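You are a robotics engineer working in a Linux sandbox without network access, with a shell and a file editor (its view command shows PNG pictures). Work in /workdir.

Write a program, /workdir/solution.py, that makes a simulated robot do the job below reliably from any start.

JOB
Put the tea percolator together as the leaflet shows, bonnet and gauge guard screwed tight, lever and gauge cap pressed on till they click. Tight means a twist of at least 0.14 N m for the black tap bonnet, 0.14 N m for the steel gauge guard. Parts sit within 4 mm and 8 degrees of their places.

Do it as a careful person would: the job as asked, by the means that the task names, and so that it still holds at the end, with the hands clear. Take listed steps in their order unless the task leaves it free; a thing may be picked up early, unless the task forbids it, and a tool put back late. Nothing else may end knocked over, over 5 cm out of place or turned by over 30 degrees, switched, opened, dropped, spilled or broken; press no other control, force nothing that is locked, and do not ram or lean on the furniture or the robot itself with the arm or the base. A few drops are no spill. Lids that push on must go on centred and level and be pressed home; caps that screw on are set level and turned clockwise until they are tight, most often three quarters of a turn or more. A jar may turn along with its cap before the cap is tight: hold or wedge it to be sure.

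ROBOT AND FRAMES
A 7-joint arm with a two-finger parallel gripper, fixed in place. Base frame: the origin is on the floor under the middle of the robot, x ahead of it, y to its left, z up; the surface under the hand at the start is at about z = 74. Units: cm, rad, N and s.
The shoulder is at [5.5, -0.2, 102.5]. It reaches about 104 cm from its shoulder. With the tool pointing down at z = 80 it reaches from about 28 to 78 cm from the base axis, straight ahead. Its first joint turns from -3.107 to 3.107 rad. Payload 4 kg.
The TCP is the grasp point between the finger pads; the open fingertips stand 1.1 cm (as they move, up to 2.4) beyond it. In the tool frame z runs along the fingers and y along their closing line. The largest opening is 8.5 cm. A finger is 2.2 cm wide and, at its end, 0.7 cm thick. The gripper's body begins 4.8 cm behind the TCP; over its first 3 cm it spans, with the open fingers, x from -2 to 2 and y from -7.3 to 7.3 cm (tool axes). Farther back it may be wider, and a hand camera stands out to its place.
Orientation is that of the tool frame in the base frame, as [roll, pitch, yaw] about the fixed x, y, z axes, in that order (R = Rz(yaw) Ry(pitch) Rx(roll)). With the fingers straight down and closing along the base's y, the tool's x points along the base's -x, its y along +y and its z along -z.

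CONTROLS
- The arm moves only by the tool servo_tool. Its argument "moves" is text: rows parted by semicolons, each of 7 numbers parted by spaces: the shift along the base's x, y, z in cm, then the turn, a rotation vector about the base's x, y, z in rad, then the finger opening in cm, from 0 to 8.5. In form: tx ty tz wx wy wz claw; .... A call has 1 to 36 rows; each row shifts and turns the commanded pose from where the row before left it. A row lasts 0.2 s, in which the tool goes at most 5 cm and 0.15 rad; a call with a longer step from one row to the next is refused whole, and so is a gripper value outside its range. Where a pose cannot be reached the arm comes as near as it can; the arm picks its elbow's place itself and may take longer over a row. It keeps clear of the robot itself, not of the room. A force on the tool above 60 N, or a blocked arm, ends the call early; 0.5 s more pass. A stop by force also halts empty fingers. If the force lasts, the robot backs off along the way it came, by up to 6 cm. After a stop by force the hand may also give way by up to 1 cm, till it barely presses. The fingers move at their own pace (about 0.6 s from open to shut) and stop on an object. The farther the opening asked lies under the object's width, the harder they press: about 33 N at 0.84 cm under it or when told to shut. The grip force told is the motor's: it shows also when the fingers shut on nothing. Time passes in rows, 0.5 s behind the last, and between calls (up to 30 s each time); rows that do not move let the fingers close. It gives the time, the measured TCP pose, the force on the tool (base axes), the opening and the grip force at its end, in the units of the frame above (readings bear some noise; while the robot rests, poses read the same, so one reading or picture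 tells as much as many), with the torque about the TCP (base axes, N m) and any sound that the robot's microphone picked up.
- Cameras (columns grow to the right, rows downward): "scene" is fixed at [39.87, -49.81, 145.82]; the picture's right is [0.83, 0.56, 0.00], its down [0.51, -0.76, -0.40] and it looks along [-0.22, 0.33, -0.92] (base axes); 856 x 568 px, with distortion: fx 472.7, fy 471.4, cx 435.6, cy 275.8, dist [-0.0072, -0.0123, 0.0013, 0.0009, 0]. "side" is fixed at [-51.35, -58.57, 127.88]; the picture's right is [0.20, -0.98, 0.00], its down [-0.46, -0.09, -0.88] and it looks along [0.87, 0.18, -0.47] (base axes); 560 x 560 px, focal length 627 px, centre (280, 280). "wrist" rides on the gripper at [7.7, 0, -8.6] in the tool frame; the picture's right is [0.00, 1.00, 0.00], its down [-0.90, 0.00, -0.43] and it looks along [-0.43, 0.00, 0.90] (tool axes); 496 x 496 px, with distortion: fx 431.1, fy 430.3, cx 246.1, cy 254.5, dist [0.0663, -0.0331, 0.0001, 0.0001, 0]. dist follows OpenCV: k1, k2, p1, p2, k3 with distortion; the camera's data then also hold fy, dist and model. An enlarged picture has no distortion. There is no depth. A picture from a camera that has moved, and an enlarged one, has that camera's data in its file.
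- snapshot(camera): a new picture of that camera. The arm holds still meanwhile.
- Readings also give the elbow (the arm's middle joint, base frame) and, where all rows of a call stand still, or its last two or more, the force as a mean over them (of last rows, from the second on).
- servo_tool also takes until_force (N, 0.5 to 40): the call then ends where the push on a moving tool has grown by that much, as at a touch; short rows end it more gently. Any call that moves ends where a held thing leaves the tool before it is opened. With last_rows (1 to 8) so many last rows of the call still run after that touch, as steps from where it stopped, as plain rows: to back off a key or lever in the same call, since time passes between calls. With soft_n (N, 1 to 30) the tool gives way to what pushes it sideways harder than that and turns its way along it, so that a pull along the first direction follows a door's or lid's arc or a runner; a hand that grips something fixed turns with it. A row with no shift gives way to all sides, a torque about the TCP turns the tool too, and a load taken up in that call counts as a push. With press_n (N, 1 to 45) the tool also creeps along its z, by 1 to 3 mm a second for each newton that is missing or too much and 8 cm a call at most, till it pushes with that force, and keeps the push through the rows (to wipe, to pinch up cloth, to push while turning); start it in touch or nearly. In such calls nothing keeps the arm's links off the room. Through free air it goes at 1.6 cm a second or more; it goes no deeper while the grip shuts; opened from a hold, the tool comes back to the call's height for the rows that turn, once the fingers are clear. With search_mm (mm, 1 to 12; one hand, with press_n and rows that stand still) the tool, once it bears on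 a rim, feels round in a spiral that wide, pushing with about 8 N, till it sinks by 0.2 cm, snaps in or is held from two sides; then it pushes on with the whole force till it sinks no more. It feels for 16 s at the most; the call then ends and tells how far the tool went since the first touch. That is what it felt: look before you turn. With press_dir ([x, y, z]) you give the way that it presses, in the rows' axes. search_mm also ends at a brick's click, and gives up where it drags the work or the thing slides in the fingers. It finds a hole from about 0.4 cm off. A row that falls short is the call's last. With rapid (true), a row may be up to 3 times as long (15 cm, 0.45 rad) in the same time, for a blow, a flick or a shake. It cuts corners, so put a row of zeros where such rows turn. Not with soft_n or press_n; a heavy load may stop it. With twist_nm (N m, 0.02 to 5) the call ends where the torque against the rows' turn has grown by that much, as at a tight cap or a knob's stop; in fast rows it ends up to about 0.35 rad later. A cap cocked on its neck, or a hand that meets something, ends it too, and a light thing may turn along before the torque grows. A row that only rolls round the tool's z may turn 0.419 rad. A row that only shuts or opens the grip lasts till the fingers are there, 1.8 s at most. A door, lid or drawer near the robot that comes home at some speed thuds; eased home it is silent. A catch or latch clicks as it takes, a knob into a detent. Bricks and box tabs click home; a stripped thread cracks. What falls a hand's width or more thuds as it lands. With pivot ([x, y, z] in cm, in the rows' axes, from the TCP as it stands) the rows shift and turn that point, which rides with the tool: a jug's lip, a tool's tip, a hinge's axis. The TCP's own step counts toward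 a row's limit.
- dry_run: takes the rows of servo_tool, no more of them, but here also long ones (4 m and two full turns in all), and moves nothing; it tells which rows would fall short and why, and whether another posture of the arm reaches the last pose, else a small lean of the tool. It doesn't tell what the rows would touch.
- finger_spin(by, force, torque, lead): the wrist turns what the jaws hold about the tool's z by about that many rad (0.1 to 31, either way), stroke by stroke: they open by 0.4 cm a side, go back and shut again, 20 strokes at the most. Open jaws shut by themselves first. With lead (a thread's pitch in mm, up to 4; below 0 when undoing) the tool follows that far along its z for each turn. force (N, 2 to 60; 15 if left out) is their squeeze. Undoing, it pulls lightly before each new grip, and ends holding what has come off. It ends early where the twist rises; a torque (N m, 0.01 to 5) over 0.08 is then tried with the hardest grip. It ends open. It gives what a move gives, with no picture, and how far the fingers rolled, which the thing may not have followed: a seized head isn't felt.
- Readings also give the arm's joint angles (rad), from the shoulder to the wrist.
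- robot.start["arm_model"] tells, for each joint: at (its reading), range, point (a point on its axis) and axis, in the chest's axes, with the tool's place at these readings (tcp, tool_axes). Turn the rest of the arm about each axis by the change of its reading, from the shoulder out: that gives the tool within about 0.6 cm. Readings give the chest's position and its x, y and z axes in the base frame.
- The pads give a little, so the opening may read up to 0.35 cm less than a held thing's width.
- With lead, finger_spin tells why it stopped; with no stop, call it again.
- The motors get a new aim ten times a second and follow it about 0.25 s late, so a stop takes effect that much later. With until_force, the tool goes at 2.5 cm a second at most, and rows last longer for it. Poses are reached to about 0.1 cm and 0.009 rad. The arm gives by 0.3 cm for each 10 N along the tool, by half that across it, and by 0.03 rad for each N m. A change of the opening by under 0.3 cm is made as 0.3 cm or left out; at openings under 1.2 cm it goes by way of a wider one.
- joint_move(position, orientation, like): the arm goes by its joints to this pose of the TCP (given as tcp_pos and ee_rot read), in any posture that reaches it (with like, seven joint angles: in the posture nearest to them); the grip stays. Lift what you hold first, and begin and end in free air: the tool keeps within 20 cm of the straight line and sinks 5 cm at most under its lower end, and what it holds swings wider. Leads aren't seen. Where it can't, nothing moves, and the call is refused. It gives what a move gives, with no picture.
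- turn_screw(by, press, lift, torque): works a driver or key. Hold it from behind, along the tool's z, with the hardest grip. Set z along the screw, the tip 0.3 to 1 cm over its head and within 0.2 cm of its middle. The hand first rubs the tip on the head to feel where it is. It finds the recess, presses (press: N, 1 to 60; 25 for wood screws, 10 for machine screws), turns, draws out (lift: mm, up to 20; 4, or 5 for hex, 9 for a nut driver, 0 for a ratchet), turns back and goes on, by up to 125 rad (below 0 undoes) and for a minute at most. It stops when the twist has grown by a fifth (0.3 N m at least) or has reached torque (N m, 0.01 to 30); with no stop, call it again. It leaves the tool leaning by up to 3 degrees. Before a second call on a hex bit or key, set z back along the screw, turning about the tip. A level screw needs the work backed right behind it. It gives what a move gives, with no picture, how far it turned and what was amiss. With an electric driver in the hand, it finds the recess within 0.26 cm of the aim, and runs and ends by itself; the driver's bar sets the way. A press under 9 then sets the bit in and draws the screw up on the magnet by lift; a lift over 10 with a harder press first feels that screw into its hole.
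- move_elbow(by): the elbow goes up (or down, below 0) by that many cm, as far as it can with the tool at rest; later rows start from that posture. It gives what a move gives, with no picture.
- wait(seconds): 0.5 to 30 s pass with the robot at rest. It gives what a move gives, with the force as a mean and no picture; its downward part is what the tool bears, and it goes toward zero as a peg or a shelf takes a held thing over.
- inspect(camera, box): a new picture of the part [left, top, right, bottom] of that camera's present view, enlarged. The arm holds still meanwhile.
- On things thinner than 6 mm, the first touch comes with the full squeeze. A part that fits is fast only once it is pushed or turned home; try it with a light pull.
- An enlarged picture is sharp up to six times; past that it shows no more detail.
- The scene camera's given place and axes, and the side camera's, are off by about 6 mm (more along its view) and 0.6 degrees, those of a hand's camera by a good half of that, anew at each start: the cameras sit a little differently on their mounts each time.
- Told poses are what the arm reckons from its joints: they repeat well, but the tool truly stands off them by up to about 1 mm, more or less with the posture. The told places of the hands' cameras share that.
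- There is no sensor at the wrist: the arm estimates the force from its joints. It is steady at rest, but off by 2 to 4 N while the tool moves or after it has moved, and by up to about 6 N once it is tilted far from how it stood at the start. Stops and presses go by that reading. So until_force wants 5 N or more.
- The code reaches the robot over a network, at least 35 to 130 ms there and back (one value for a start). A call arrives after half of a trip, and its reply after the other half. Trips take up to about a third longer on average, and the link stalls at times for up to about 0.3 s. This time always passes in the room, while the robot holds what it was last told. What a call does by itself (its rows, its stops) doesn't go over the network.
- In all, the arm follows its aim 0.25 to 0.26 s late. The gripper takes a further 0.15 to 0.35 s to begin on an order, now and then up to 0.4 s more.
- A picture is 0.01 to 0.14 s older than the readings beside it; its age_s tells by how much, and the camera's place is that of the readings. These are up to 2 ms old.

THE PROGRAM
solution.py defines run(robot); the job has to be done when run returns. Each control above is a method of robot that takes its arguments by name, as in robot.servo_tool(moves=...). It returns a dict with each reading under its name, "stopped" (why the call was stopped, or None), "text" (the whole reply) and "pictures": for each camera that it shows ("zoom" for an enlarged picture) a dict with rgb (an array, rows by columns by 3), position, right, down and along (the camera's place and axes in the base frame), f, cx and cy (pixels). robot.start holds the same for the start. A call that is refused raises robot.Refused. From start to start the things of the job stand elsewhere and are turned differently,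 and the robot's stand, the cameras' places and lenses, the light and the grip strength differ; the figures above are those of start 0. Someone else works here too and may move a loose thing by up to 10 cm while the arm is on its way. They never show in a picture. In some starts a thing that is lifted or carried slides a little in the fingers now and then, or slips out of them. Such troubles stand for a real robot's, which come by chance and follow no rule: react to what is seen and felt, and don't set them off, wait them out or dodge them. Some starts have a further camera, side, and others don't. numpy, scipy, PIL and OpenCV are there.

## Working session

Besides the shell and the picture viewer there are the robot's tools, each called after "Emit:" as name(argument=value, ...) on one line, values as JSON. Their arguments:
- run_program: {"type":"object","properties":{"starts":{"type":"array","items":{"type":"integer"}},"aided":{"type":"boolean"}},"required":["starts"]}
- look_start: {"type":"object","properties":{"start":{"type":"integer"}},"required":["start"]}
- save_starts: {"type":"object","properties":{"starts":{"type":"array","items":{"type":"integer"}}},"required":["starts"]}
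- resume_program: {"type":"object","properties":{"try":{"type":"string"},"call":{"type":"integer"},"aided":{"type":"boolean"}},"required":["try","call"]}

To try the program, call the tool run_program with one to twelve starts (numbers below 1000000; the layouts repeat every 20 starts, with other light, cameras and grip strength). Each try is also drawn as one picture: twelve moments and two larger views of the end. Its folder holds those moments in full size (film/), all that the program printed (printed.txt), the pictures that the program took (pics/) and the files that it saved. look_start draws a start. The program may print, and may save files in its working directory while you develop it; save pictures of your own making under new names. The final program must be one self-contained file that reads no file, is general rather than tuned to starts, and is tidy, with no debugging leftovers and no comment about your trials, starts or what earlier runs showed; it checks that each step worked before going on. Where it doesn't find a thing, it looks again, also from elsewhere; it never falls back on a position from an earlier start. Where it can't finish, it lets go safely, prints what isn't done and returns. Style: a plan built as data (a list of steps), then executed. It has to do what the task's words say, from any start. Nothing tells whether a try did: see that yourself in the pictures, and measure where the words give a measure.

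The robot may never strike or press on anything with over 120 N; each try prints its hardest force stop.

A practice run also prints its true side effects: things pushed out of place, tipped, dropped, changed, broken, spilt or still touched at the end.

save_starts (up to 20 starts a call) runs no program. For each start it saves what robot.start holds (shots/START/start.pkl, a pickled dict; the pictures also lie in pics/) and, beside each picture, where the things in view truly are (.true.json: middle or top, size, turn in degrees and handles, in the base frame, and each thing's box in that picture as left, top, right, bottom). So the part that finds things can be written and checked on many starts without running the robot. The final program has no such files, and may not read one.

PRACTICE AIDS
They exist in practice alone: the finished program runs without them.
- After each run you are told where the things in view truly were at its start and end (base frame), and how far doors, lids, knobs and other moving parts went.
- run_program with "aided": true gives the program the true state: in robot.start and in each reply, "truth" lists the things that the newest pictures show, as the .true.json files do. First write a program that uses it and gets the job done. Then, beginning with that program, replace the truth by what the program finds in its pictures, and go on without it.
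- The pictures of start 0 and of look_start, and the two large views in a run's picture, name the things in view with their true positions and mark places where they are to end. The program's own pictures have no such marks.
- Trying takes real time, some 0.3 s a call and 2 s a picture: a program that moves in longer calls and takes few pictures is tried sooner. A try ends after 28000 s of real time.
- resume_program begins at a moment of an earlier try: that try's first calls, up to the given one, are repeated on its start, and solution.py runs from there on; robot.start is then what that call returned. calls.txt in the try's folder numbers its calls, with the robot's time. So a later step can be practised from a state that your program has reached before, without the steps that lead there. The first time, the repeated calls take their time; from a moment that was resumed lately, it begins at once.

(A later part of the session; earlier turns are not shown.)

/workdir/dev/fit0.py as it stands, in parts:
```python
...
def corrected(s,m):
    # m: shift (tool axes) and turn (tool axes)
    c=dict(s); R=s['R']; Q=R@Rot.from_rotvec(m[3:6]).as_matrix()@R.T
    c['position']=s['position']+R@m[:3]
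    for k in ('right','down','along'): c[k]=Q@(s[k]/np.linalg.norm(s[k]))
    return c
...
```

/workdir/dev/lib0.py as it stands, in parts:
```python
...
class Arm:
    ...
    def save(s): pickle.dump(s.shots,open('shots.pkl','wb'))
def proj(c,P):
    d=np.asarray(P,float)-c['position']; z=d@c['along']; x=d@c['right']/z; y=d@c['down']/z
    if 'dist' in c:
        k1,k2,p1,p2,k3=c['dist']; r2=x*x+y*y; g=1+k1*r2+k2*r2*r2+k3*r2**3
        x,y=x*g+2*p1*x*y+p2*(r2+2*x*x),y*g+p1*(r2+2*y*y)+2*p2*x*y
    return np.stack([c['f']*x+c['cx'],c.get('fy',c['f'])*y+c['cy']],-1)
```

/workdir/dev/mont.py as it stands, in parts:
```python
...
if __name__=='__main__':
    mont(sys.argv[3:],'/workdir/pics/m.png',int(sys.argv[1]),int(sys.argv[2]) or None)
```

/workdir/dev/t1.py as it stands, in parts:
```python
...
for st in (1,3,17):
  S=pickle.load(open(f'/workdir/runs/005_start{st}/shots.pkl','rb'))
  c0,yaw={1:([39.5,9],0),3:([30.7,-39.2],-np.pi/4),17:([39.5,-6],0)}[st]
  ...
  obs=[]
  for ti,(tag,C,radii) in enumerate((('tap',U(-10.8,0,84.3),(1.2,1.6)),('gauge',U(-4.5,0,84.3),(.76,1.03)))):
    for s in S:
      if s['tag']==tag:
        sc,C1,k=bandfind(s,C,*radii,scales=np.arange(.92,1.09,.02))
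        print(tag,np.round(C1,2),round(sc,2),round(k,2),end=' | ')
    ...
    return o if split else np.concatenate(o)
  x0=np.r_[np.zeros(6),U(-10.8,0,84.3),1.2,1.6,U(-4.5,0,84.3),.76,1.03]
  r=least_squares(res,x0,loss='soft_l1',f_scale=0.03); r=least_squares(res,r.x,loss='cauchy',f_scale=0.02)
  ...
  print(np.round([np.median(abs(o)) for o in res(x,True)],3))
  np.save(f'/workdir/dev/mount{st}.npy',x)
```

```bash
cd /workdir/dev; sed -i "s/U(-10.8,0,84.3),(1.2,1.6)/U(-10.85,0,86.4),(1.16,1.55)/; s/U(-4.5,0,84.3),(.76,1.03)/U(-4.75,0,86),(.75,1.0)/; s/U(-10.8,0,84.3),1.2,1.6,U(-4.5,0,84.3),.76,1.03/U(-10.85,0,86.4),1.16,1.55,U(-4.75,0,86),.75,1.0/; s/np.arange(.92,1.09,.02)/np.arange(.96,1.041,.01)/" t1.py; python3 t1.py
```

```text
tap [28.66  9.13 86.4 ] 0.44 1.03 | tap [28.6   9.15 86.4 ] 0.45 0.99 | tap [28.52  9.09 86.4 ] 0.32 1.0 | tap [28.56  9.13 86.4 ] 0.6 1.0 | tap [28.56  9.11 86.4 ] 0.43 1.03 | tap [28.58  9.11 86.4 ] 0.03 0.98 | tap [28.52  9.25 86.4 ] 0.29 0.98 | tap [28.52  9.19 86.4 ] 0.37 1.03 | tap [28.6   9.13 86.4 ] 0.63 1.0 | tap [28.62  9.13 86.4 ] 0.42 1.03 | tap [28.66  9.23 86.4 ] 0.33 1.02 | tap [28.74  9.17 86.4 ] 0.3 0.98 | tap [28.7   9.29 86.4 ] 0.14 1.0 | tap [28.72  9.17 86.4 ] 0.43 1.03 | tap [28.66  9.25 86.4 ] 0.28 0.98 | tap [28.66  9.23 86.4 ] 0.3 0.98 | gauge [34.73  9.1  86.  ] 0.6 1.02 | gauge [34.67  9.08 86.  ] 0.4 1.01 | gauge [34.67  9.12 86.  ] 0.5 1.01 | gauge [34.71  9.12 86.  ] 0.43 1.01 | gauge [34.71  9.12 86.  ] 0.34 1.01 | gauge [34.67  9.22 86.  ] 0.13 1.01 | gauge [34.69  9.22 86.  ] 0.25 1.01 | gauge [34.73  9.14 86.  ] 0.54 1.01 | gauge [34.77  9.2  86.  ] 0.3 1.01 | gauge [34.87  9.2  86.  ] 0.31 1.0 | gauge [34.81  9.22 86.  ] 0.33 1.01 | gauge [34.85  9.2  86.  ] 0.4 1.0 | gauge [34.77  9.26 86.  ] 0.18 1.0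 | gauge [34.75  9.24 86.  ] 0.2 1.0 | 
1 mount [-0.123 -0.211  0.088] [-0.44  0.1   0.1 ] tap [-10.865   0.151  86.395] [1.182 1.529] gauge [-4.768  0.12  85.999] [0.762 1.001] 0.018847240511142394
[0.009 0.058 0.019 0.03  0.015 0.036 0.018 0.017 0.011 0.054 0.021 0.059
 0.014 0.022 0.015 0.058 0.016 0.05  0.029 0.02  0.019 0.049 0.023 0.024
 0.033 0.035 0.018 0.018 0.023 0.02  0.019 0.01  0.013 0.006 0.012 0.01
 0.032 0.019 0.012 0.01  0.013 0.007 0.02  0.013]
tap [ 22.8  -31.74  86.4 ] 0.41 1.04 | tap [ 22.72 -31.58  86.4 ] 0.47 1.0 | tap [ 22.86 -31.46  86.4 ] 0.29 1.03 | tap [ 22.8 -31.5  86.4] 0.51 1.02 | tap [ 22.88 -31.52  86.4 ] 0.35 1.02 | tap [ 22.7  -31.56  86.4 ] 0.09 1.01 | tap [ 23.   -31.44  86.4 ] 0.29 1.02 | tap [ 22.94 -31.46  86.4 ] 0.35 1.04 | tap [ 22.8  -31.52  86.4 ] 0.56 1.01 | tap [ 22.78 -31.76  86.4 ] 0.41 1.04 | tap [ 23.1 -31.8  86.4] 0.25 0.98 | tap [ 22.98 -31.82  86.4 ] 0.28 1.02 | tap [ 23.14 -31.7   86.4 ] 0.13 1.0 | tap [ 23.   -31.82  86.4 ] 0.39 1.04 | tap [ 23.08 -31.7   86.4 ] 0.28 1.02 | tap [ 23.18 -31.68  86.4 ] 0.31 1.0 | gauge [ 27.1 -36.   86. ] 0.65 1.03 | gauge [ 27.36 -35.98  86.  ] 0.32 1.04 | gauge [ 27.22 -35.94  86.  ] 0.49 1.03 | gauge [ 27.3 -35.9  86. ] 0.41 1.03 | gauge [ 27.12 -36.    86.  ] 0.37 1.03 | gauge [ 27.44 -35.94  86.  ] 0.14 1.04 | gauge [ 27.38 -35.86  86.  ] 0.2 1.04 | gauge [ 27.18 -35.9   86.  ] 0.51 1.02 | gauge [ 27.46 -36.24  86.  ] 0.27 1.03 | gauge [ 27.52 -36.32  86.  ] 0.19 1.04 | gauge [ 27.5  -36.26  86.  ] 0.29 1.04 | gauge [ 27.4  -36.28  86.  ] 0.42 1.03 | gauge [ 27.58 -36.2   86.  ] 0.19 1.04 | gauge [ 27.6 -36.1  86. ] 0.2 1.03 | 
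3 mount [-0.257 -0.153  0.966] [ 0.56 -0.28 -1.03] tap [-10.841  -0.135  86.215] [1.175 1.563] gauge [-4.8190e+00 -3.5000e-02  8.5843e+01] [0.753 0.989] 0.015530522971205718
[0.007 0.021 0.032 0.075 0.026 0.081 0.014 0.081 0.006 0.038 0.009 0.066
 0.006 0.015 0.004 0.008 0.049 0.052 0.021 0.015 0.011 0.009 0.011 0.012
 0.014 0.009 0.016 0.008 0.023 0.022 0.018 0.01 ]
tap [28.76 -6.25 86.4 ] 0.44 1.04 | tap [28.6  -6.31 86.4 ] 0.48 1.0 | tap [28.5  -6.21 86.4 ] 0.26 1.03 | tap [28.48 -6.27 86.4 ] 0.59 1.02 | tap [28.56 -6.23 86.4 ] 0.4 1.04 | tap [28.54 -6.23 86.4 ] 0.03 0.99 | tap [28.54 -6.01 86.4 ] 0.29 1.01 | tap [28.46 -6.11 86.4 ] 0.4 1.04 | tap [28.58 -6.23 86.4 ] 0.4 1.01 | tap [28.8  -6.17 86.4 ] 0.44 1.04 | tap [28.72 -5.91 86.4 ] 0.31 1.04 | tap [28.72 -5.93 86.4 ] 0.29 1.04 | tap [28.72 -5.91 86.4 ] 0.15 0.98 | tap [28.72 -5.99 86.4 ] 0.4 1.04 | tap [28.56 -5.95 86.4 ] 0.3 1.0 | tap [28.52 -5.89 86.4 ] 0.35 1.04 | gauge [34.79 -6.3  86.  ] 0.62 1.03 | gauge [34.81 -6.18 86.  ] 0.37 1.04 | gauge [34.71 -6.24 86.  ] 0.52 1.02 | gauge [34.79 -6.2  86.  ] 0.45 1.03 | gauge [34.77 -6.22 86.  ] 0.36 1.03 | gauge [34.85 -6.04 86.  ] 0.16 1.04 | gauge [34.73 -6.06 86.  ] 0.26 1.03 | gauge [34.79 -6.22 86.  ] 0.54 1.02 | gauge [34.91 -5.92 86.  ] 0.34 1.01 | gauge [35.01 -5.96 86.  ] 0.36 1.03 | gauge [34.91 -5.86 86.  ] 0.34 1.02 | gauge [34.97 -5.98 86.  ] 0.44 1.03 | gauge [34.81 -5.9  86.  ] 0.25 1.02 | gauge [34.77 -5.9  86.  ] 0.26 1.01 | 
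17 mount [-0.239 -0.125  0.34 ] [-0.38 -0.13  0.59] tap [-10.866  -0.107  86.32 ] [1.195 1.582] gauge [-4.738 -0.166 85.99 ] [0.77  1.006] 0.019965859987477297
[0.043 0.042 0.041 0.071 0.042 0.046 0.02  0.021 0.05  0.014 0.042 0.058
 0.017 0.026 0.015 0.021 0.011 0.017 0.013 0.049 0.064 0.045 0.008 0.008
 0.05  0.048 0.009 0.008 0.009 0.008 0.023 0.02  0.019 0.012 0.014 0.015
 0.012 0.004 0.01  0.01 ]
```

```bash
cd /workdir/dev; cat > t2.py <<'E'
from fit0 import *
rows=[]
for st in (1,3,17):
  S=[s for s in pickle.load(open(f'/workdir/runs/005_start{st}/shots.pkl','rb')) if s['tag']=='fing']
  m=np.load(f'mount{st}.npy')
  row=[]
  for i in (1,4,7,9):
    s=S[i]; c=corrected(s,m[:6]*(st==1)); w=s['w']; print(w,np.round(s['R'].T@(s['position']-s['p']),3),np.round(s['R'].T@s['along'],4),np.round(s['R'].T@s['right'],4))
    y0=w/2+.3 if w>3 else 0
    Y,Z=np.meshgrid(y0+np.arange(-2.4,2.4,.01),np.arange(2.8,-3.2,-.01))
    uv=proj(c,s['p']+np.stack([Y*0+1.1,Y,Z],-1)@s['R'].T).astype(np.float32)
    im=cv2.remap(c['rgb'],uv[...,0],uv[...,1],cv2.INTER_CUBIC); im=(255*(im/255.)**.6).astype(np.uint8)
    for z in range(-3,3): cv2.line(im,(0,int((2.8-z)*100)),(15,int((2.8-z)*100)),(255,255,0)); cv2.putText(im,str(z),(18,int((2.8-z)*100)),0,.4,(255,255,0))
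    for y in np.arange(-3,8,.5): cv2.line(im,(int((y-y0+2.4)*100),0),(int((y-y0+2.4)*100),15),(255,255,0)); cv2.putText(im,str(y),(int((y-y0+2.4)*100),28),0,.35,(255,255,0))
    row.append(im)
  rows.append(np.hstack(row))
cv2.imwrite('/workdir/pics/m.png',np.vstack(rows[:2])[...,::-1])
E
python3 t2.py
```

```text
8.51 [ 7.81  -0.151 -8.73 ] [-4.296e-01 -7.000e-04  9.030e-01] [-1.e-04  1.e+00  6.e-04]
4.99 [ 7.81  -0.151 -8.73 ] [-4.295e-01 -6.000e-04  9.031e-01] [-1.e-04  1.e+00  5.e-04]
2.0 [ 7.81  -0.151 -8.73 ] [-4.295e-01 -6.000e-04  9.031e-01] [-1.e-04  1.e+00  6.e-04]
0.0 [ 7.81  -0.151 -8.73 ] [-4.295e-01 -6.000e-04  9.031e-01] [-1.e-04  1.e+00  6.e-04]
8.52 [ 7.754  0.187 -8.715] [-0.4286 -0.0012  0.9035] [6.0e-04 1.0e+00 1.7e-03]
4.99 [ 7.754  0.187 -8.715] [-0.4286 -0.0012  0.9035] [6.0e-04 1.0e+00 1.7e-03]
1.99 [ 7.754  0.187 -8.715] [-0.4286 -0.0012  0.9035] [6.0e-04 1.0e+00 1.7e-03]
0.0 [ 7.754  0.187 -8.715] [-0.4286 -0.0012  0.9035] [6.0e-04 1.0e+00 1.7e-03]
8.51 [ 7.833  0.116 -8.716] [-0.4289  0.0014  0.9034] [ 3.0e-04  1.0e+00 -1.4e-03]
5.04 [ 7.833  0.116 -8.716] [-0.429   0.0014  0.9034] [ 3.0e-04  1.0e+00 -1.5e-03]
2.03 [ 7.833  0.116 -8.726] [-0.429   0.0014  0.9034] [ 2.0e-04  1.0e+00 -1.5e-03]
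0.0 [ 7.833  0.116 -8.726] [-0.429   0.0014  0.9034] [ 2.0e-04  1.0e+00 -1.5e-03]
```

View /workdir/pics/m.png

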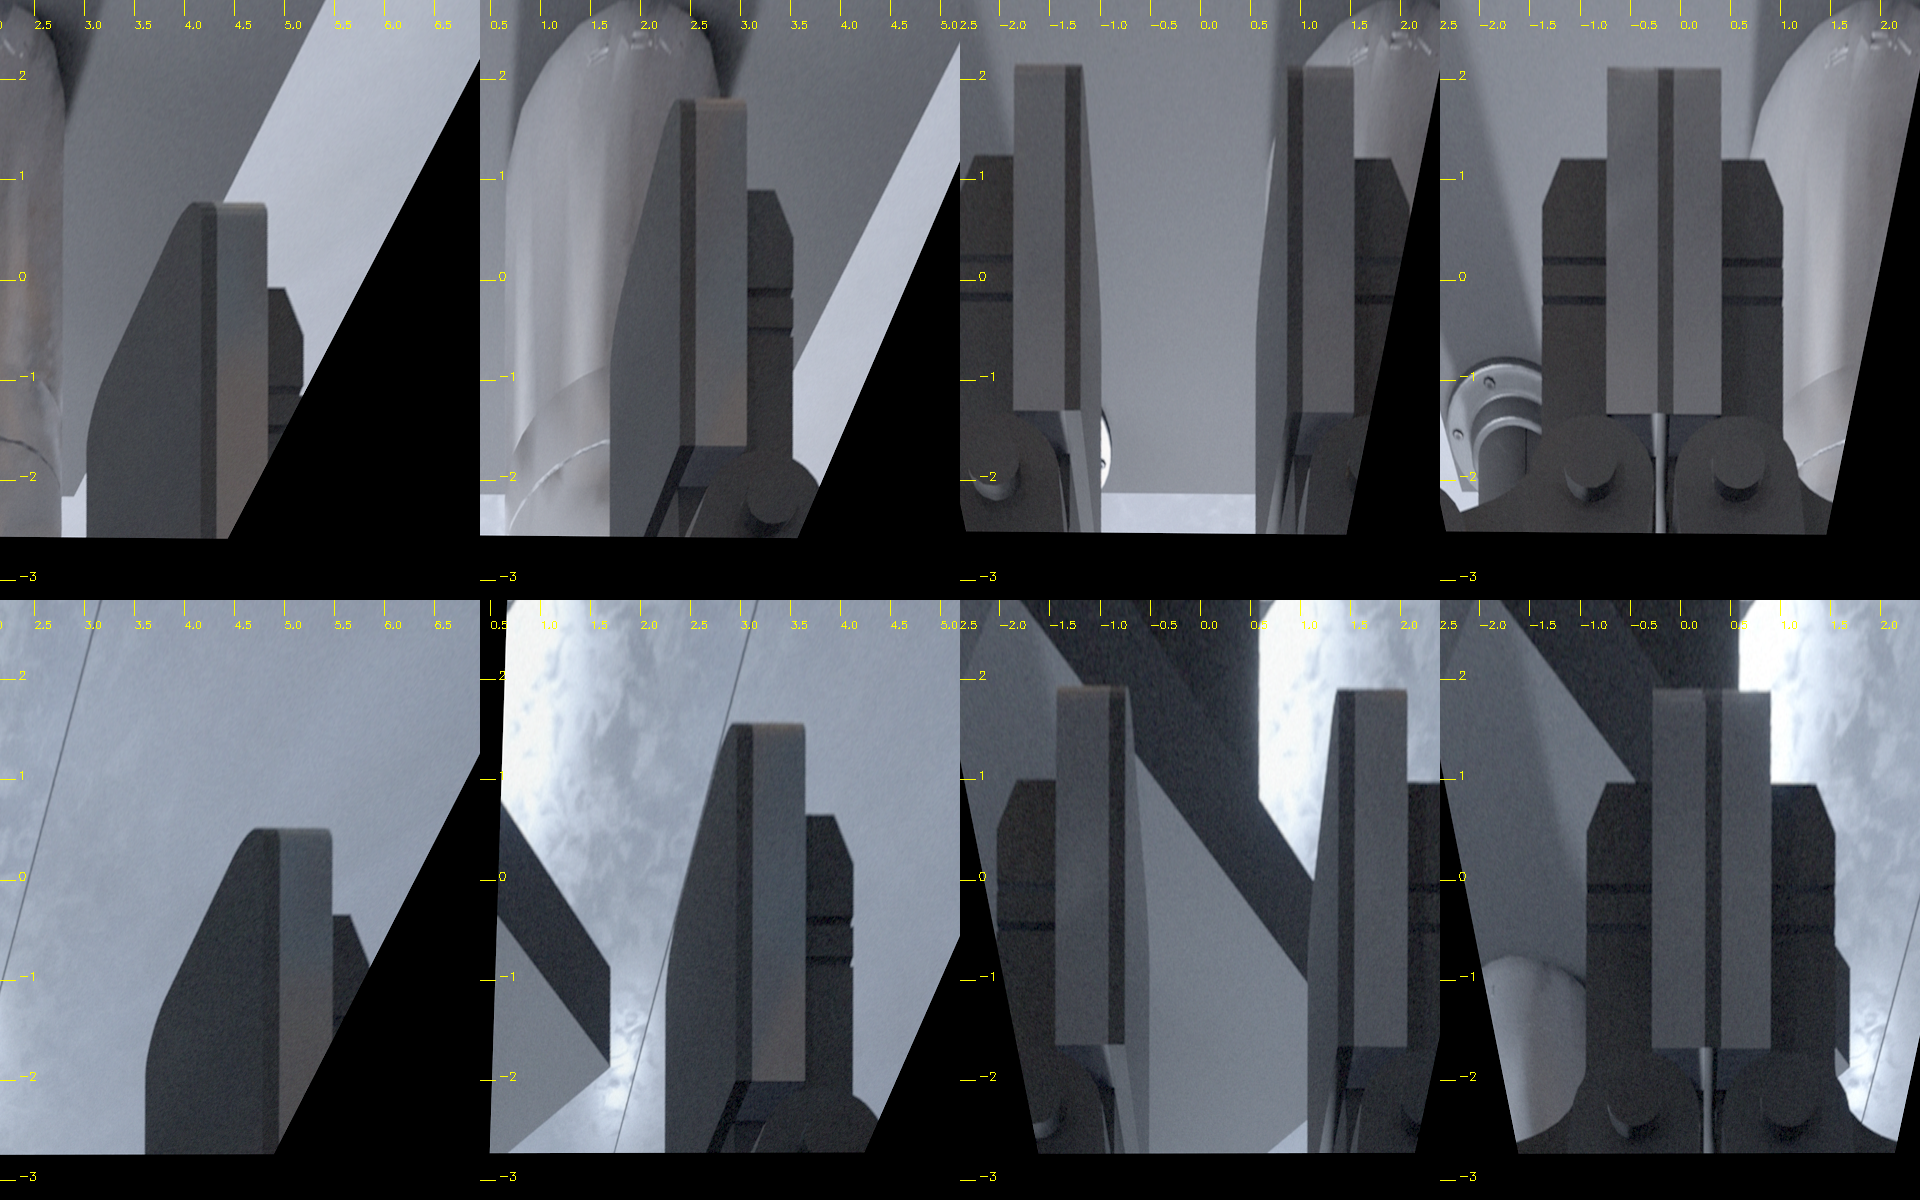

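```bash
cd /workdir/dev; cat > vis.py <<'E'
import numpy as np, cv2
from scipy.spatial.transform import Rotation
from scipy.optimize import least_squares

def turn(vector):
    return Rotation.from_rotvec(vector).as_matrix()

class Shot:
    """A picture with its camera; `mount` corrects the hand camera's told place."""
    def __init__(self, picture, p=None, R=None, mount=None):
        self.rgb = picture['rgb'].astype(np.float32)
        self.eye = np.array(picture['position'], float)
        self.axes = Rotation.from_matrix(np.array([picture[k] for k in ('right', 'down', 'along')]).T).as_matrix()
        self.focal = np.array([picture['f'], picture.get('fy', picture['f'])])
        self.centre = np.array([picture['cx'], picture['cy']])
        self.dist = np.array(picture.get('dist', np.zeros(5)), float)
        self.p, self.R = p, R
        if mount is not None:
            shift, Q = mount
            self.eye = p + R @ (Q @ R.T @ (self.eye - p) + shift)
            self.axes = R @ Q @ R.T @ self.axes
    def pixels(self, points):
        local = (np.asarray(points) - self.eye) @ self.axes
        xy = local[..., :2] / np.maximum(local[..., 2:], 1e-3)
        if self.dist.any():
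            k1, k2, p1, p2, k3 = self.dist
            x, y = xy[..., 0], xy[..., 1]
            r2 = np.minimum(x * x + y * y, 1.5)
            gain = 1 + r2 * (k1 + r2 * (k2 + r2 * k3))
            xy = np.stack([x * gain + 2 * p1 * x * y + p2 * (r2 + 2 * x * x), y * gain + p1 * (r2 + 2 * y * y) + 2 * p2 * x * y], -1)
        return xy * self.focal + self.centre
    def inside(self, uv, margin=2):
        h, w = self.rgb.shape[:2]
        return (uv[..., 0] > margin) & (uv[..., 1] > margin) & (uv[..., 0] < w - 1 - margin) & (uv[..., 1] < h - 1 - margin)
    def sample(self, uv, image=None):
        uv = uv.astype(np.float32)
        return cv2.remap(self.rgb if image is None else image, uv[..., 0], uv[..., 1], cv2.INTER_LINEAR, borderMode=cv2.BORDER_REPLICATE)
    def grad(self):
        if not hasattr(self,'_g'):
            im = cv2.GaussianBlur(np.sqrt(self.rgb + 8) * 20, (0, 0), 1.0)
            self._g = cv2.Sobel(im, cv2.CV_32F, 1, 0) / 8, cv2.Sobel(im, cv2.CV_32F, 0, 1) / 8
        return self._g

def line(a, b, n=12):
    a, b = np.array(a, float), np.array(b, float)
    t = (np.arange(n)[:, None] + .5) / n
    return np.hstack([a + t * (b - a), np.tile((b - a) / np.linalg.norm(b - a), (n, 1))])

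def circle(r, z, n=48, a0=0, a1=2*np.pi):
    t = a0+(np.arange(n)+.5)/n*(a1-a0)
    return np.stack([r*np.cos(t), r*np.sin(t), z+0*t, -np.sin(t), np.cos(t), 0*t], 1)

def match(shot, E, reach):
    uv = shot.pixels(E[:, :3]); t = shot.pixels(E[:, :3] + .01 * E[:, 3:]) - uv
    n = t[:, ::-1] * [1, -1] / np.linalg.norm(t, axis=1, keepdims=True)
    s = np.arange(-reach, reach + .01, .25)
    at = uv[:, None] + s[None, :, None] * n[:, None]
    gx, gy = (shot.sample(at, g) for g in shot.grad())
    g = np.linalg.norm(gx * n[:, :1, None] + gy * n[:, 1:, None], axis=2)
    peak = np.zeros_like(g, bool); peak[:, 1:-1] = (g[:, 1:-1] >= g[:, :-2]) & (g[:, 1:-1] > g[:, 2:])
    sc = np.where(peak, g / (g + 4) * np.exp(-.5 * (s / reach) ** 2), 0)
    k = sc.argmax(1); i = np.arange(len(k))
    w = np.where(peak[i, k] & shot.inside(uv), g[i, k]**2 / (g[i, k]**2 + 4), 0)
    return at[i, k], n, w

def fit(shots, model, x0, sigma, reaches=(8, 5, 3, 2), px=0.7):
    x0 = np.array(x0, float); x = x0.copy(); sigma = np.array(sigma, float)
    for reach in reaches:
        M = [match(s, model(x, s), reach) for s in shots]
        def res(d):
            y = x0 + d * sigma
            r = np.concatenate([np.sqrt(w) * ((s.pixels(model(y, s)[:, :3]) - at) * n).sum(1) for s, (at, n, w) in zip(shots, M)])
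            c = reach / 4
            return np.r_[np.sign(r) * c * np.sqrt(np.log1p((r / c) ** 2)) / px, d]
        r = least_squares(res, (x - x0) / sigma, max_nfev=12)
        x = x0 + r.x * sigma
    errs = [(((s.pixels(model(x, s)[:, :3]) - at) * n).sum(1), w) for s, (at, n, w) in zip(shots, M)]
    return x, errs

def draw(shot, E, scale=1, gamma=.7):
    im = (255 * (shot.rgb / 255) ** gamma).astype(np.uint8); im = cv2.resize(im, None, fx=scale, fy=scale, interpolation=cv2.INTER_CUBIC)
    for u in (shot.pixels(E[:, :3]) + .5) * scale - .5:
        if np.abs(u).max() < 5000: cv2.circle(im, tuple(np.round(u * 8).astype(int)), 8, (0, 255, 0), -1, cv2.LINE_AA, 3)
    return im
def place(E, p, R):
    return np.hstack([E[:, :3] @ R.T + p, E[:, 3:] @ R.T])
def show(ims, cols=4, name='m'):
    h = max(i.shape[0] for i in ims); w = max(i.shape[1] for i in ims); cols=min(cols,len(ims))
    M = np.zeros((h * ((len(ims) + cols - 1) // cols), w * cols, 3), np.uint8)
    for k, i in enumerate(ims): M[k // cols * h:k // cols * h + i.shape[0], k % cols * w:k % cols * w + i.shape[1]] = i
    cv2.imwrite(f'/workdir/pics/{name}.png', M[..., ::-1])
def shift_search(shot, E, span):
    uv = shot.pixels(E[:, :3]); t = shot.pixels(E[:, :3] + .01 * E[:, 3:]) - uv
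    n = t[:, ::-1] * [1, -1] / np.linalg.norm(t, axis=1, keepdims=True)
    gx, gy = shot.grad(); S = np.zeros((2*span+1,)*2); P=span+2
    gx=np.pad(gx,((P,P),(P,P),(0,0))); gy=np.pad(gy,((P,P),(P,P),(0,0)))
    for (u, v), (a, b) in zip(np.round(uv[shot.inside(uv)]).astype(int), n[shot.inside(uv)]):
        sl = np.s_[v+2:v+2+2*span+1, u+2:u+2+2*span+1]
        g = ((gx[sl]*a+gy[sl]*b)**2).sum(2); S += g/((gx[sl]**2+gy[sl]**2).sum(2)+4)
    i, j = np.unravel_index(S.argmax(), S.shape)
    return np.array([j-span, i-span]), S.max()/shot.inside(uv).sum()
E
cat > t3.py <<'E'
from vis import *
import pickle
def pads(g,z0,L=3.47,th=.67,rub=.15,hw=1.1):
    E=[]
    for s in (1,-1):
        for y in (g+rub,g+th): E.append(line([hw,s*y,z0+.1],[hw,s*y,z0+L-.4],16))
        E.append(line([hw,s*(g+.05),z0+L],[hw,s*(g+th-.05),z0+L],8))
        E.append(line([hw,s*(g+.2),z0],[hw,s*(g+th-.05),z0],8))
        E.append(line([-hw,s*g,z0+.9],[-hw,s*g,z0+L-.4],16))
    return np.vstack(E)
ims=[]; ALL=[]; X=[]
for st in (1,3,17):
  S=[s for s in pickle.load(open(f'/workdir/runs/005_start{st}/shots.pkl','rb')) if s['tag']=='fing']
  sh=[]
  for i,z0 in ((4,-1.65),(5,-1.65),(1,-2.68),(2,-2.68),(7,-1.33)):
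      s=Shot(S[i],S[i]['p'],S[i]['R']); s.w=S[i]['w']; s.z0=z0; s.st=len(X); s.k={4:0,5:0,1:1,2:1,7:2}[i]; sh.append(s)
  def model(x,s): return place(place(pads(s.w/2+.03,s.z0),x[:3],turn(x[3:6])),s.p,s.R)
  x=np.zeros(6)
  best=(-1,)
  for dv in np.arange(-.9,.91,.15):
      x[:3]=dv*np.array([-.55,0,.83]); r=[shift_search(s,model(x,s),60) for s in sh[:2]]
      sc=r[0][1]+r[1][1]-np.abs(r[0][0]-r[1][0]).sum()*.01
      if sc>best[0]: best=(sc,x[:3]+sh[0].R.T@sh[0].axes[:,:2]@(r[0][0]+r[1][0])/2*11.3/sh[0].focal[0])
  x[:3]=best[1]; print(best)
  x,e=fit(sh[:2],model,x,[.5,.5,.5,.006,.006,.006],(12,8,5,3))
  print(st,np.round(x[:3],3),np.round(np.degrees(x[3:]),2),[round(np.median(abs(r[w>.3])),2) for r,w in e])
  ALL+=sh; X.append(x)
def model(x,s):
    m=x[6*s.st:6*s.st+6]; g=x[18:24]; e=x[24+3*s.st+s.k]
    return place(place(pads(s.w/2+g[0]+e,s.z0+[0,g[1],g[2]][s.k],*g[3:6]),m[:3],turn(m[3:6])),s.p,s.R)
x0=np.r_[np.concatenate(X),.03,0,0,3.47,.67,.15,np.zeros(9)]
x,e=fit(ALL,model,x0,np.r_[[.5,.5,.5,.01,.01,.01]*3,[.1]*6,[.005]*9],(10,6,3,2))
print(np.round(x[:18].reshape(3,6)*[1,1,1,57.3,57.3,57.3],3),np.round(x[18:],3),[round(np.median(abs(r[w>.3])),2) for r,w in e])
np.save('padfit.npy',x)
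show([draw(s,model(x,s)) for s in ALL[:10]],5)
E
python3 t3.py
```

```text
(np.float64(1.807489220600857), array([ 0.12452318, -0.01551723, -0.10452353]))
1 [ 0.194 -0.013 -0.195] [ 0.3  -0.43  0.08] [np.float64(0.47), np.float64(0.3)]
(np.float64(1.4170011982808188), array([ 0.30076459,  0.35648276, -0.67503448]))
3 [ 0.296  0.305 -0.665] [-0.19 -0.48  0.12] [np.float64(0.43), np.float64(0.46)]
(np.float64(1.5839203391922543), array([ 0.37232549,  0.26498048, -0.47832788]))
17 [ 0.38   0.249 -0.502] [-0.01 -0.15 -0.17] [np.float64(0.28), np.float64(0.38)]
[[ 0.212 -0.013 -0.196  0.336 -0.109  0.111]
 [ 0.316  0.305 -0.658 -0.196  0.029  0.077]
 [ 0.444  0.249 -0.551  0.026  0.227 -0.132]] [ 1.700e-02  3.300e-02 -4.000e-03  3.409e+00  6.610e-01  1.540e-01
  8.000e-03  0.000e+00  1.000e-03  7.000e-03 -5.000e-03  5.000e-03
 -1.100e-02  5.000e-03 -1.100e-02] [np.float64(0.23), np.float64(0.25), np.float64(0.25), np.float64(0.22), np.float64(0.23), np.float64(0.23), np.float64(0.24), np.float64(0.04), np.float64(0.23), np.float64(0.24), np.float64(0.16), np.float64(0.26), np.float64(0.09), np.float64(0.2), np.float64(0.25)]
```

View /workdir/pics/m.png

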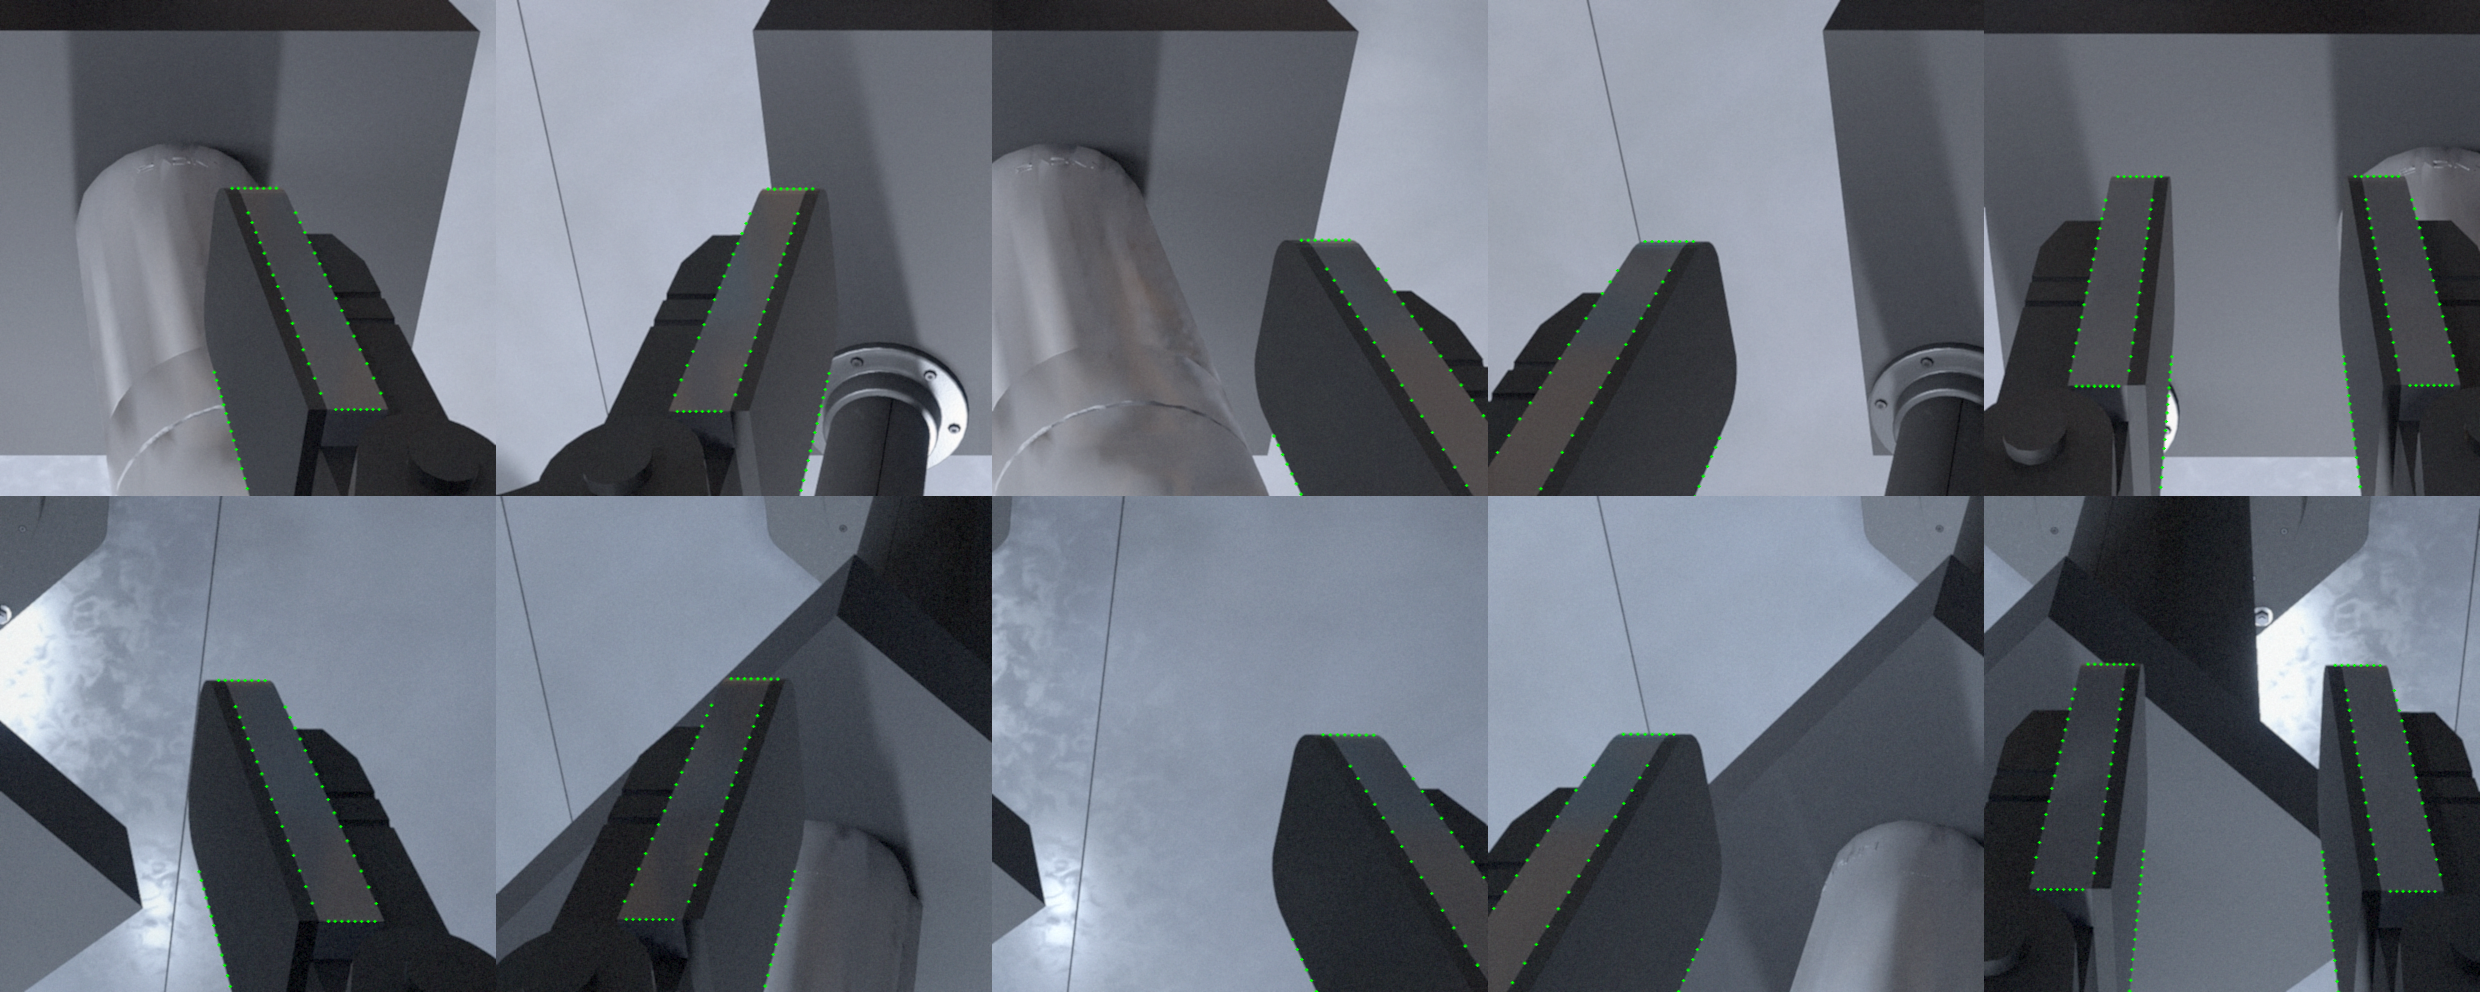

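```bash
cd /workdir/dev; cat > t4.py <<'E'
from vis import *
import pickle
X=np.load('padfit.npy')[:18].reshape(3,6)
def polar(s,C,rs,n=180):
    P=np.stack([circle(r,0,n)[:,:3]+C for r in rs],1); return s.sample(s.pixels(P))
ims=[]
for k,st in enumerate((1,3,17)):
  S=pickle.load(open(f'/workdir/runs/005_start{st}/shots.pkl','rb'))
  Q=turn(X[k,3:]).T; mount=(-Q@X[k,:3],Q)
  c0,yaw={1:([39.5,9],0),3:([30.7,-39.2],-np.pi/4),17:([39.5,-6],0)}[st]
  U=lambda x,y,z:np.array([*c0,0])+turn([0,0,yaw])@[x,y,z]
  for tag,C,radii in (('tap',U(-10.85,0,86.4),(1.18,1.58)),('gauge',U(-4.8,0,86),(.76,1.0))):
    print(st,tag)
    for j,d in enumerate([d for d in S if d['tag']==tag]):
        s=Shot(d,d['p'],d['R'],mount)
        def model(x,s): return place(np.vstack([circle(x[3],0,72),circle(x[4],0,72)]),x[:3],np.eye(3))
        x=np.r_[C,radii]; (du,dv),sc=shift_search(s,model(x,s),50)
        dep=(C-s.eye)@s.axes[:,2]; P=C+s.axes[:,:2]@[du,dv]*dep/s.focal[0]; x[:3]=s.eye+(P-s.eye)*(C[2]-s.eye[2])/(P[2]-s.eye[2])
        x,e=fit([s],model,x,[.3,.3,.001,.05,.05],(6,4,3))
        print('   ',np.round(turn([0,0,-yaw])@(x[:3]-U(0,0,0)),2)[:2],np.round(x[3:],3),round(sc,2),np.round(turn([0,0,-yaw])@(s.eye-C),0),end='\n' if j%2 else '')
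        if st==1: ims.append(polar(s,x[:3],np.arange(.5,1.9,.005)).astype(np.uint8))
show(ims,8)
E
python3 t4.py
```

```text
1 tap
    [-1.09e+01 -1.00e-02] [1.18  1.584] 0.92 [ 0.  0. 31.]    [-11.03   0.13] [1.182 1.602] 0.94 [  6. -11.  26.]
    [-11.02   0.13] [1.207 1.569] 0.73 [-0. -6. 13.]    [-11.02   0.17] [1.216 1.578] 0.73 [-0. -9. 18.]
    [-11.01   0.2 ] [1.176 1.576] 0.9 [ 0.  0. 20.]    [-11.    0.1] [1.18  1.582] 0.64 [ -0. -17.  13.]
    [-10.97   0.27] [1.155 1.566] 0.72 [-5. -4. 13.]    [-10.98   0.3 ] [1.162 1.579] 0.83 [-8. -7. 21.]
    [-11.02   0.16] [1.21  1.582] 0.75 [ -0. -13.  26.]    [-1.094e+01 -1.000e-02] [1.18  1.583] 0.91 [-0.  0. 31.]
    [-10.73   0.16] [1.157 1.581] 0.8 [-0. 13. 26.]    [-10.74   0.14] [1.157 1.564] 0.8 [-0.  7. 13.]
    [-10.71   0.1 ] [1.181 1.579] 0.6 [-0. 17. 13.]    [-10.71   0.07] [1.178 1.576] 0.9 [-0.  0. 20.]
    [-10.8    0.26] [1.156 1.569] 0.77 [-5.  4. 13.]    [-10.78   0.3 ] [1.159 1.576] 0.79 [-8.  7. 21.]
1 gauge
    [-4.96 -0.31] [0.747 1.017] 0.63 [  0. -11.  26.]    [-4.97  0.17] [0.762 0.987] 0.75 [-6. -6. 13.]
    [-4.99  0.2 ] [0.765 0.989] 0.79 [-6. -9. 19.]    [-4.96  0.19] [0.765 0.987] 0.76 [-6.  0. 21.]
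    [-4.94  0.23] [0.771 0.995] 0.84 [ -6. -17.  13.]    [-4.89  0.3 ] [0.768 0.984] 0.69 [-11.  -4.  13.]
    [-4.89  0.34] [0.77 0.99] 0.75 [-14.  -7.  21.]    [-4.95  0.21] [0.762 0.993] 0.86 [ -6. -13.  26.]
    [-4.64  0.1 ] [0.755 1.01 ] 0.73 [-6. 13. 26.]    [-4.66  0.09] [0.766 0.986] 0.73 [-6.  7. 13.]
    [-4.64  0.08] [0.767 0.989] 0.78 [-6. 17. 13.]    [-4.65  0.11] [0.764 0.985] 0.74 [-6.  0. 21.]
    [-4.72  0.23] [0.77  0.984] 0.76 [-11.   4.  13.]    [-4.69  0.27] [0.771 0.984] 0.8 [-14.   7.  21.]
3 tap
    [-10.89   0.05] [1.182 1.586] 0.92 [ 0.  0. 31.]    [-10.68  -0.14] [1.183 1.579] 0.91 [  6. -11.  25.]
    [-10.69  -0.16] [1.207 1.567] 0.83 [ 0. -7. 12.]    [-10.7  -0.2] [1.209 1.575] 0.81 [ 0. -9. 18.]
    [-10.66  -0.05] [1.176 1.574] 0.88 [ 0. -0. 20.]    [-10.68  -0.3 ] [1.178 1.573] 0.65 [  0. -17.  12.]
    [-10.74  -0.27] [1.172 1.586] 0.81 [-5. -5. 12.]    [-10.77  -0.29] [1.15  1.577] 0.85 [-8. -7. 21.]
    [-10.66  -0.19] [1.204 1.58 ] 0.82 [  0. -13.  25.]    [-10.88   0.04] [1.181 1.583] 0.92 [ 0.  0. 31.]
    [-10.98  -0.08] [1.149 1.581] 0.79 [-0. 13. 25.]    [-11.03  -0.17] [1.177 1.577] 0.68 [-0.  7. 13.]
    [-1.102e+01 -1.000e-02] [1.181 1.576] 0.63 [-0. 16. 12.]    [-11.01  -0.23] [1.178 1.576] 0.92 [-0.  0. 20.]
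    [-10.95  -0.28] [1.176 1.603] 0.73 [-5.  4. 12.]    [-10.93  -0.2 ] [1.166 1.582] 0.79 [-8.  7. 21.]
3 gauge
    [-4.67 -0.07] [0.781 1.016] 0.72 [  0. -11.  25.]    [-4.62 -0.08] [0.764 0.99 ] 0.77 [-6. -7. 13.]
    [-4.63 -0.14] [0.765 0.987] 0.82 [-6. -9. 18.]    [-4.62 -0.05] [0.757 0.987] 0.75 [-6. -0. 20.]
    [-4.66 -0.26] [0.763 0.987] 0.81 [ -6. -17.  13.]    [-4.71 -0.26] [0.767 0.983] 0.74 [-11.  -5.  13.]
    [-4.67 -0.26] [0.774 0.986] 0.8 [-14.  -7.  21.]    [-4.61 -0.14] [0.768 0.991] 0.85 [ -6. -13.  25.]
    [-4.91 -0.15] [0.759 0.992] 0.68 [-7. 13. 25.]    [-4.94 -0.16] [0.763 0.99 ] 0.69 [-7.  7. 13.]
    [-4.93 -0.11] [0.77  0.991] 0.75 [-7. 16. 13.]    [-4.97 -0.25] [0.757 0.985] 0.75 [-6.  0. 20.]
    [-4.89 -0.3 ] [0.771 0.985] 0.74 [-11.   4.  13.]    [-4.83 -0.25] [0.775 0.987] 0.82 [-14.   7.  21.]
17 tap
    [-1.099e+01  1.000e-02] [1.179 1.581] 0.93 [ 0.  0. 31.]    [-1.08e+01  1.00e-02] [1.182 1.572] 0.92 [  6. -11.  25.]
    [-10.76  -0.09] [1.211 1.569] 0.82 [ 0. -7. 12.]    [-10.77  -0.1 ] [1.213 1.576] 0.75 [ 0. -9. 18.]
    [-10.68  -0.03] [1.177 1.574] 0.91 [ 0. -0. 20.]    [-10.71  -0.09] [1.17  1.586] 0.6 [  0. -16.  12.]
    [-10.68  -0.13] [1.176 1.581] 0.78 [-5. -4. 13.]    [-10.71  -0.16] [1.157 1.582] 0.87 [-8. -7. 21.]
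    [-10.66   0.  ] [1.182 1.595] 0.85 [  0. -13.  25.]    [-10.95   0.08] [1.179 1.58 ] 0.91 [ 0.  0. 31.]
    [-11.04  -0.15] [1.151 1.581] 0.79 [-0. 12. 25.]    [-11.03  -0.15] [1.173 1.59 ] 0.63 [-0.  6. 13.]
    [-11.03  -0.07] [1.195 1.579] 0.59 [-0. 16. 12.]    [-11.04  -0.21] [1.175 1.571] 0.88 [-0. -0. 20.]
    [-10.99  -0.24] [1.174 1.599] 0.7 [-5.  4. 13.]    [-10.98  -0.23] [1.158 1.576] 0.77 [-8.  6. 21.]
17 gauge
    [-4.74 -0.41] [0.756 1.013] 0.62 [  0. -11.  26.]    [-4.7  -0.03] [0.768 0.987] 0.8 [-6. -7. 13.]
    [-4.71 -0.04] [0.766 0.989] 0.84 [-6. -9. 18.]    [-4.67 -0.02] [0.765 0.985] 0.77 [-6. -0. 20.]
    [-4.61  0.05] [0.775 0.998] 0.86 [ -6. -16.  13.]    [-4.61 -0.13] [0.771 0.988] 0.68 [-11.  -4.  13.]
    [-4.58 -0.12] [0.776 0.992] 0.75 [-14.  -7.  21.]    [-4.59  0.02] [0.769 0.994] 0.87 [ -6. -13.  26.]
    [-4.96 -0.22] [0.754 1.006] 0.74 [-6. 12. 26.]    [-5.   -0.16] [0.759 0.983] 0.7 [-6.  6. 13.]
    [-4.98 -0.19] [0.768 0.988] 0.76 [-6. 16. 13.]    [-5.  -0.2] [0.763 0.983] 0.72 [-6. -0. 20.]
    [-4.97 -0.23] [0.764 0.981] 0.64 [-11.   4.  13.]    [-4.86 -0.26] [0.759 0.995] 0.67 [-14.   6.  21.]
```

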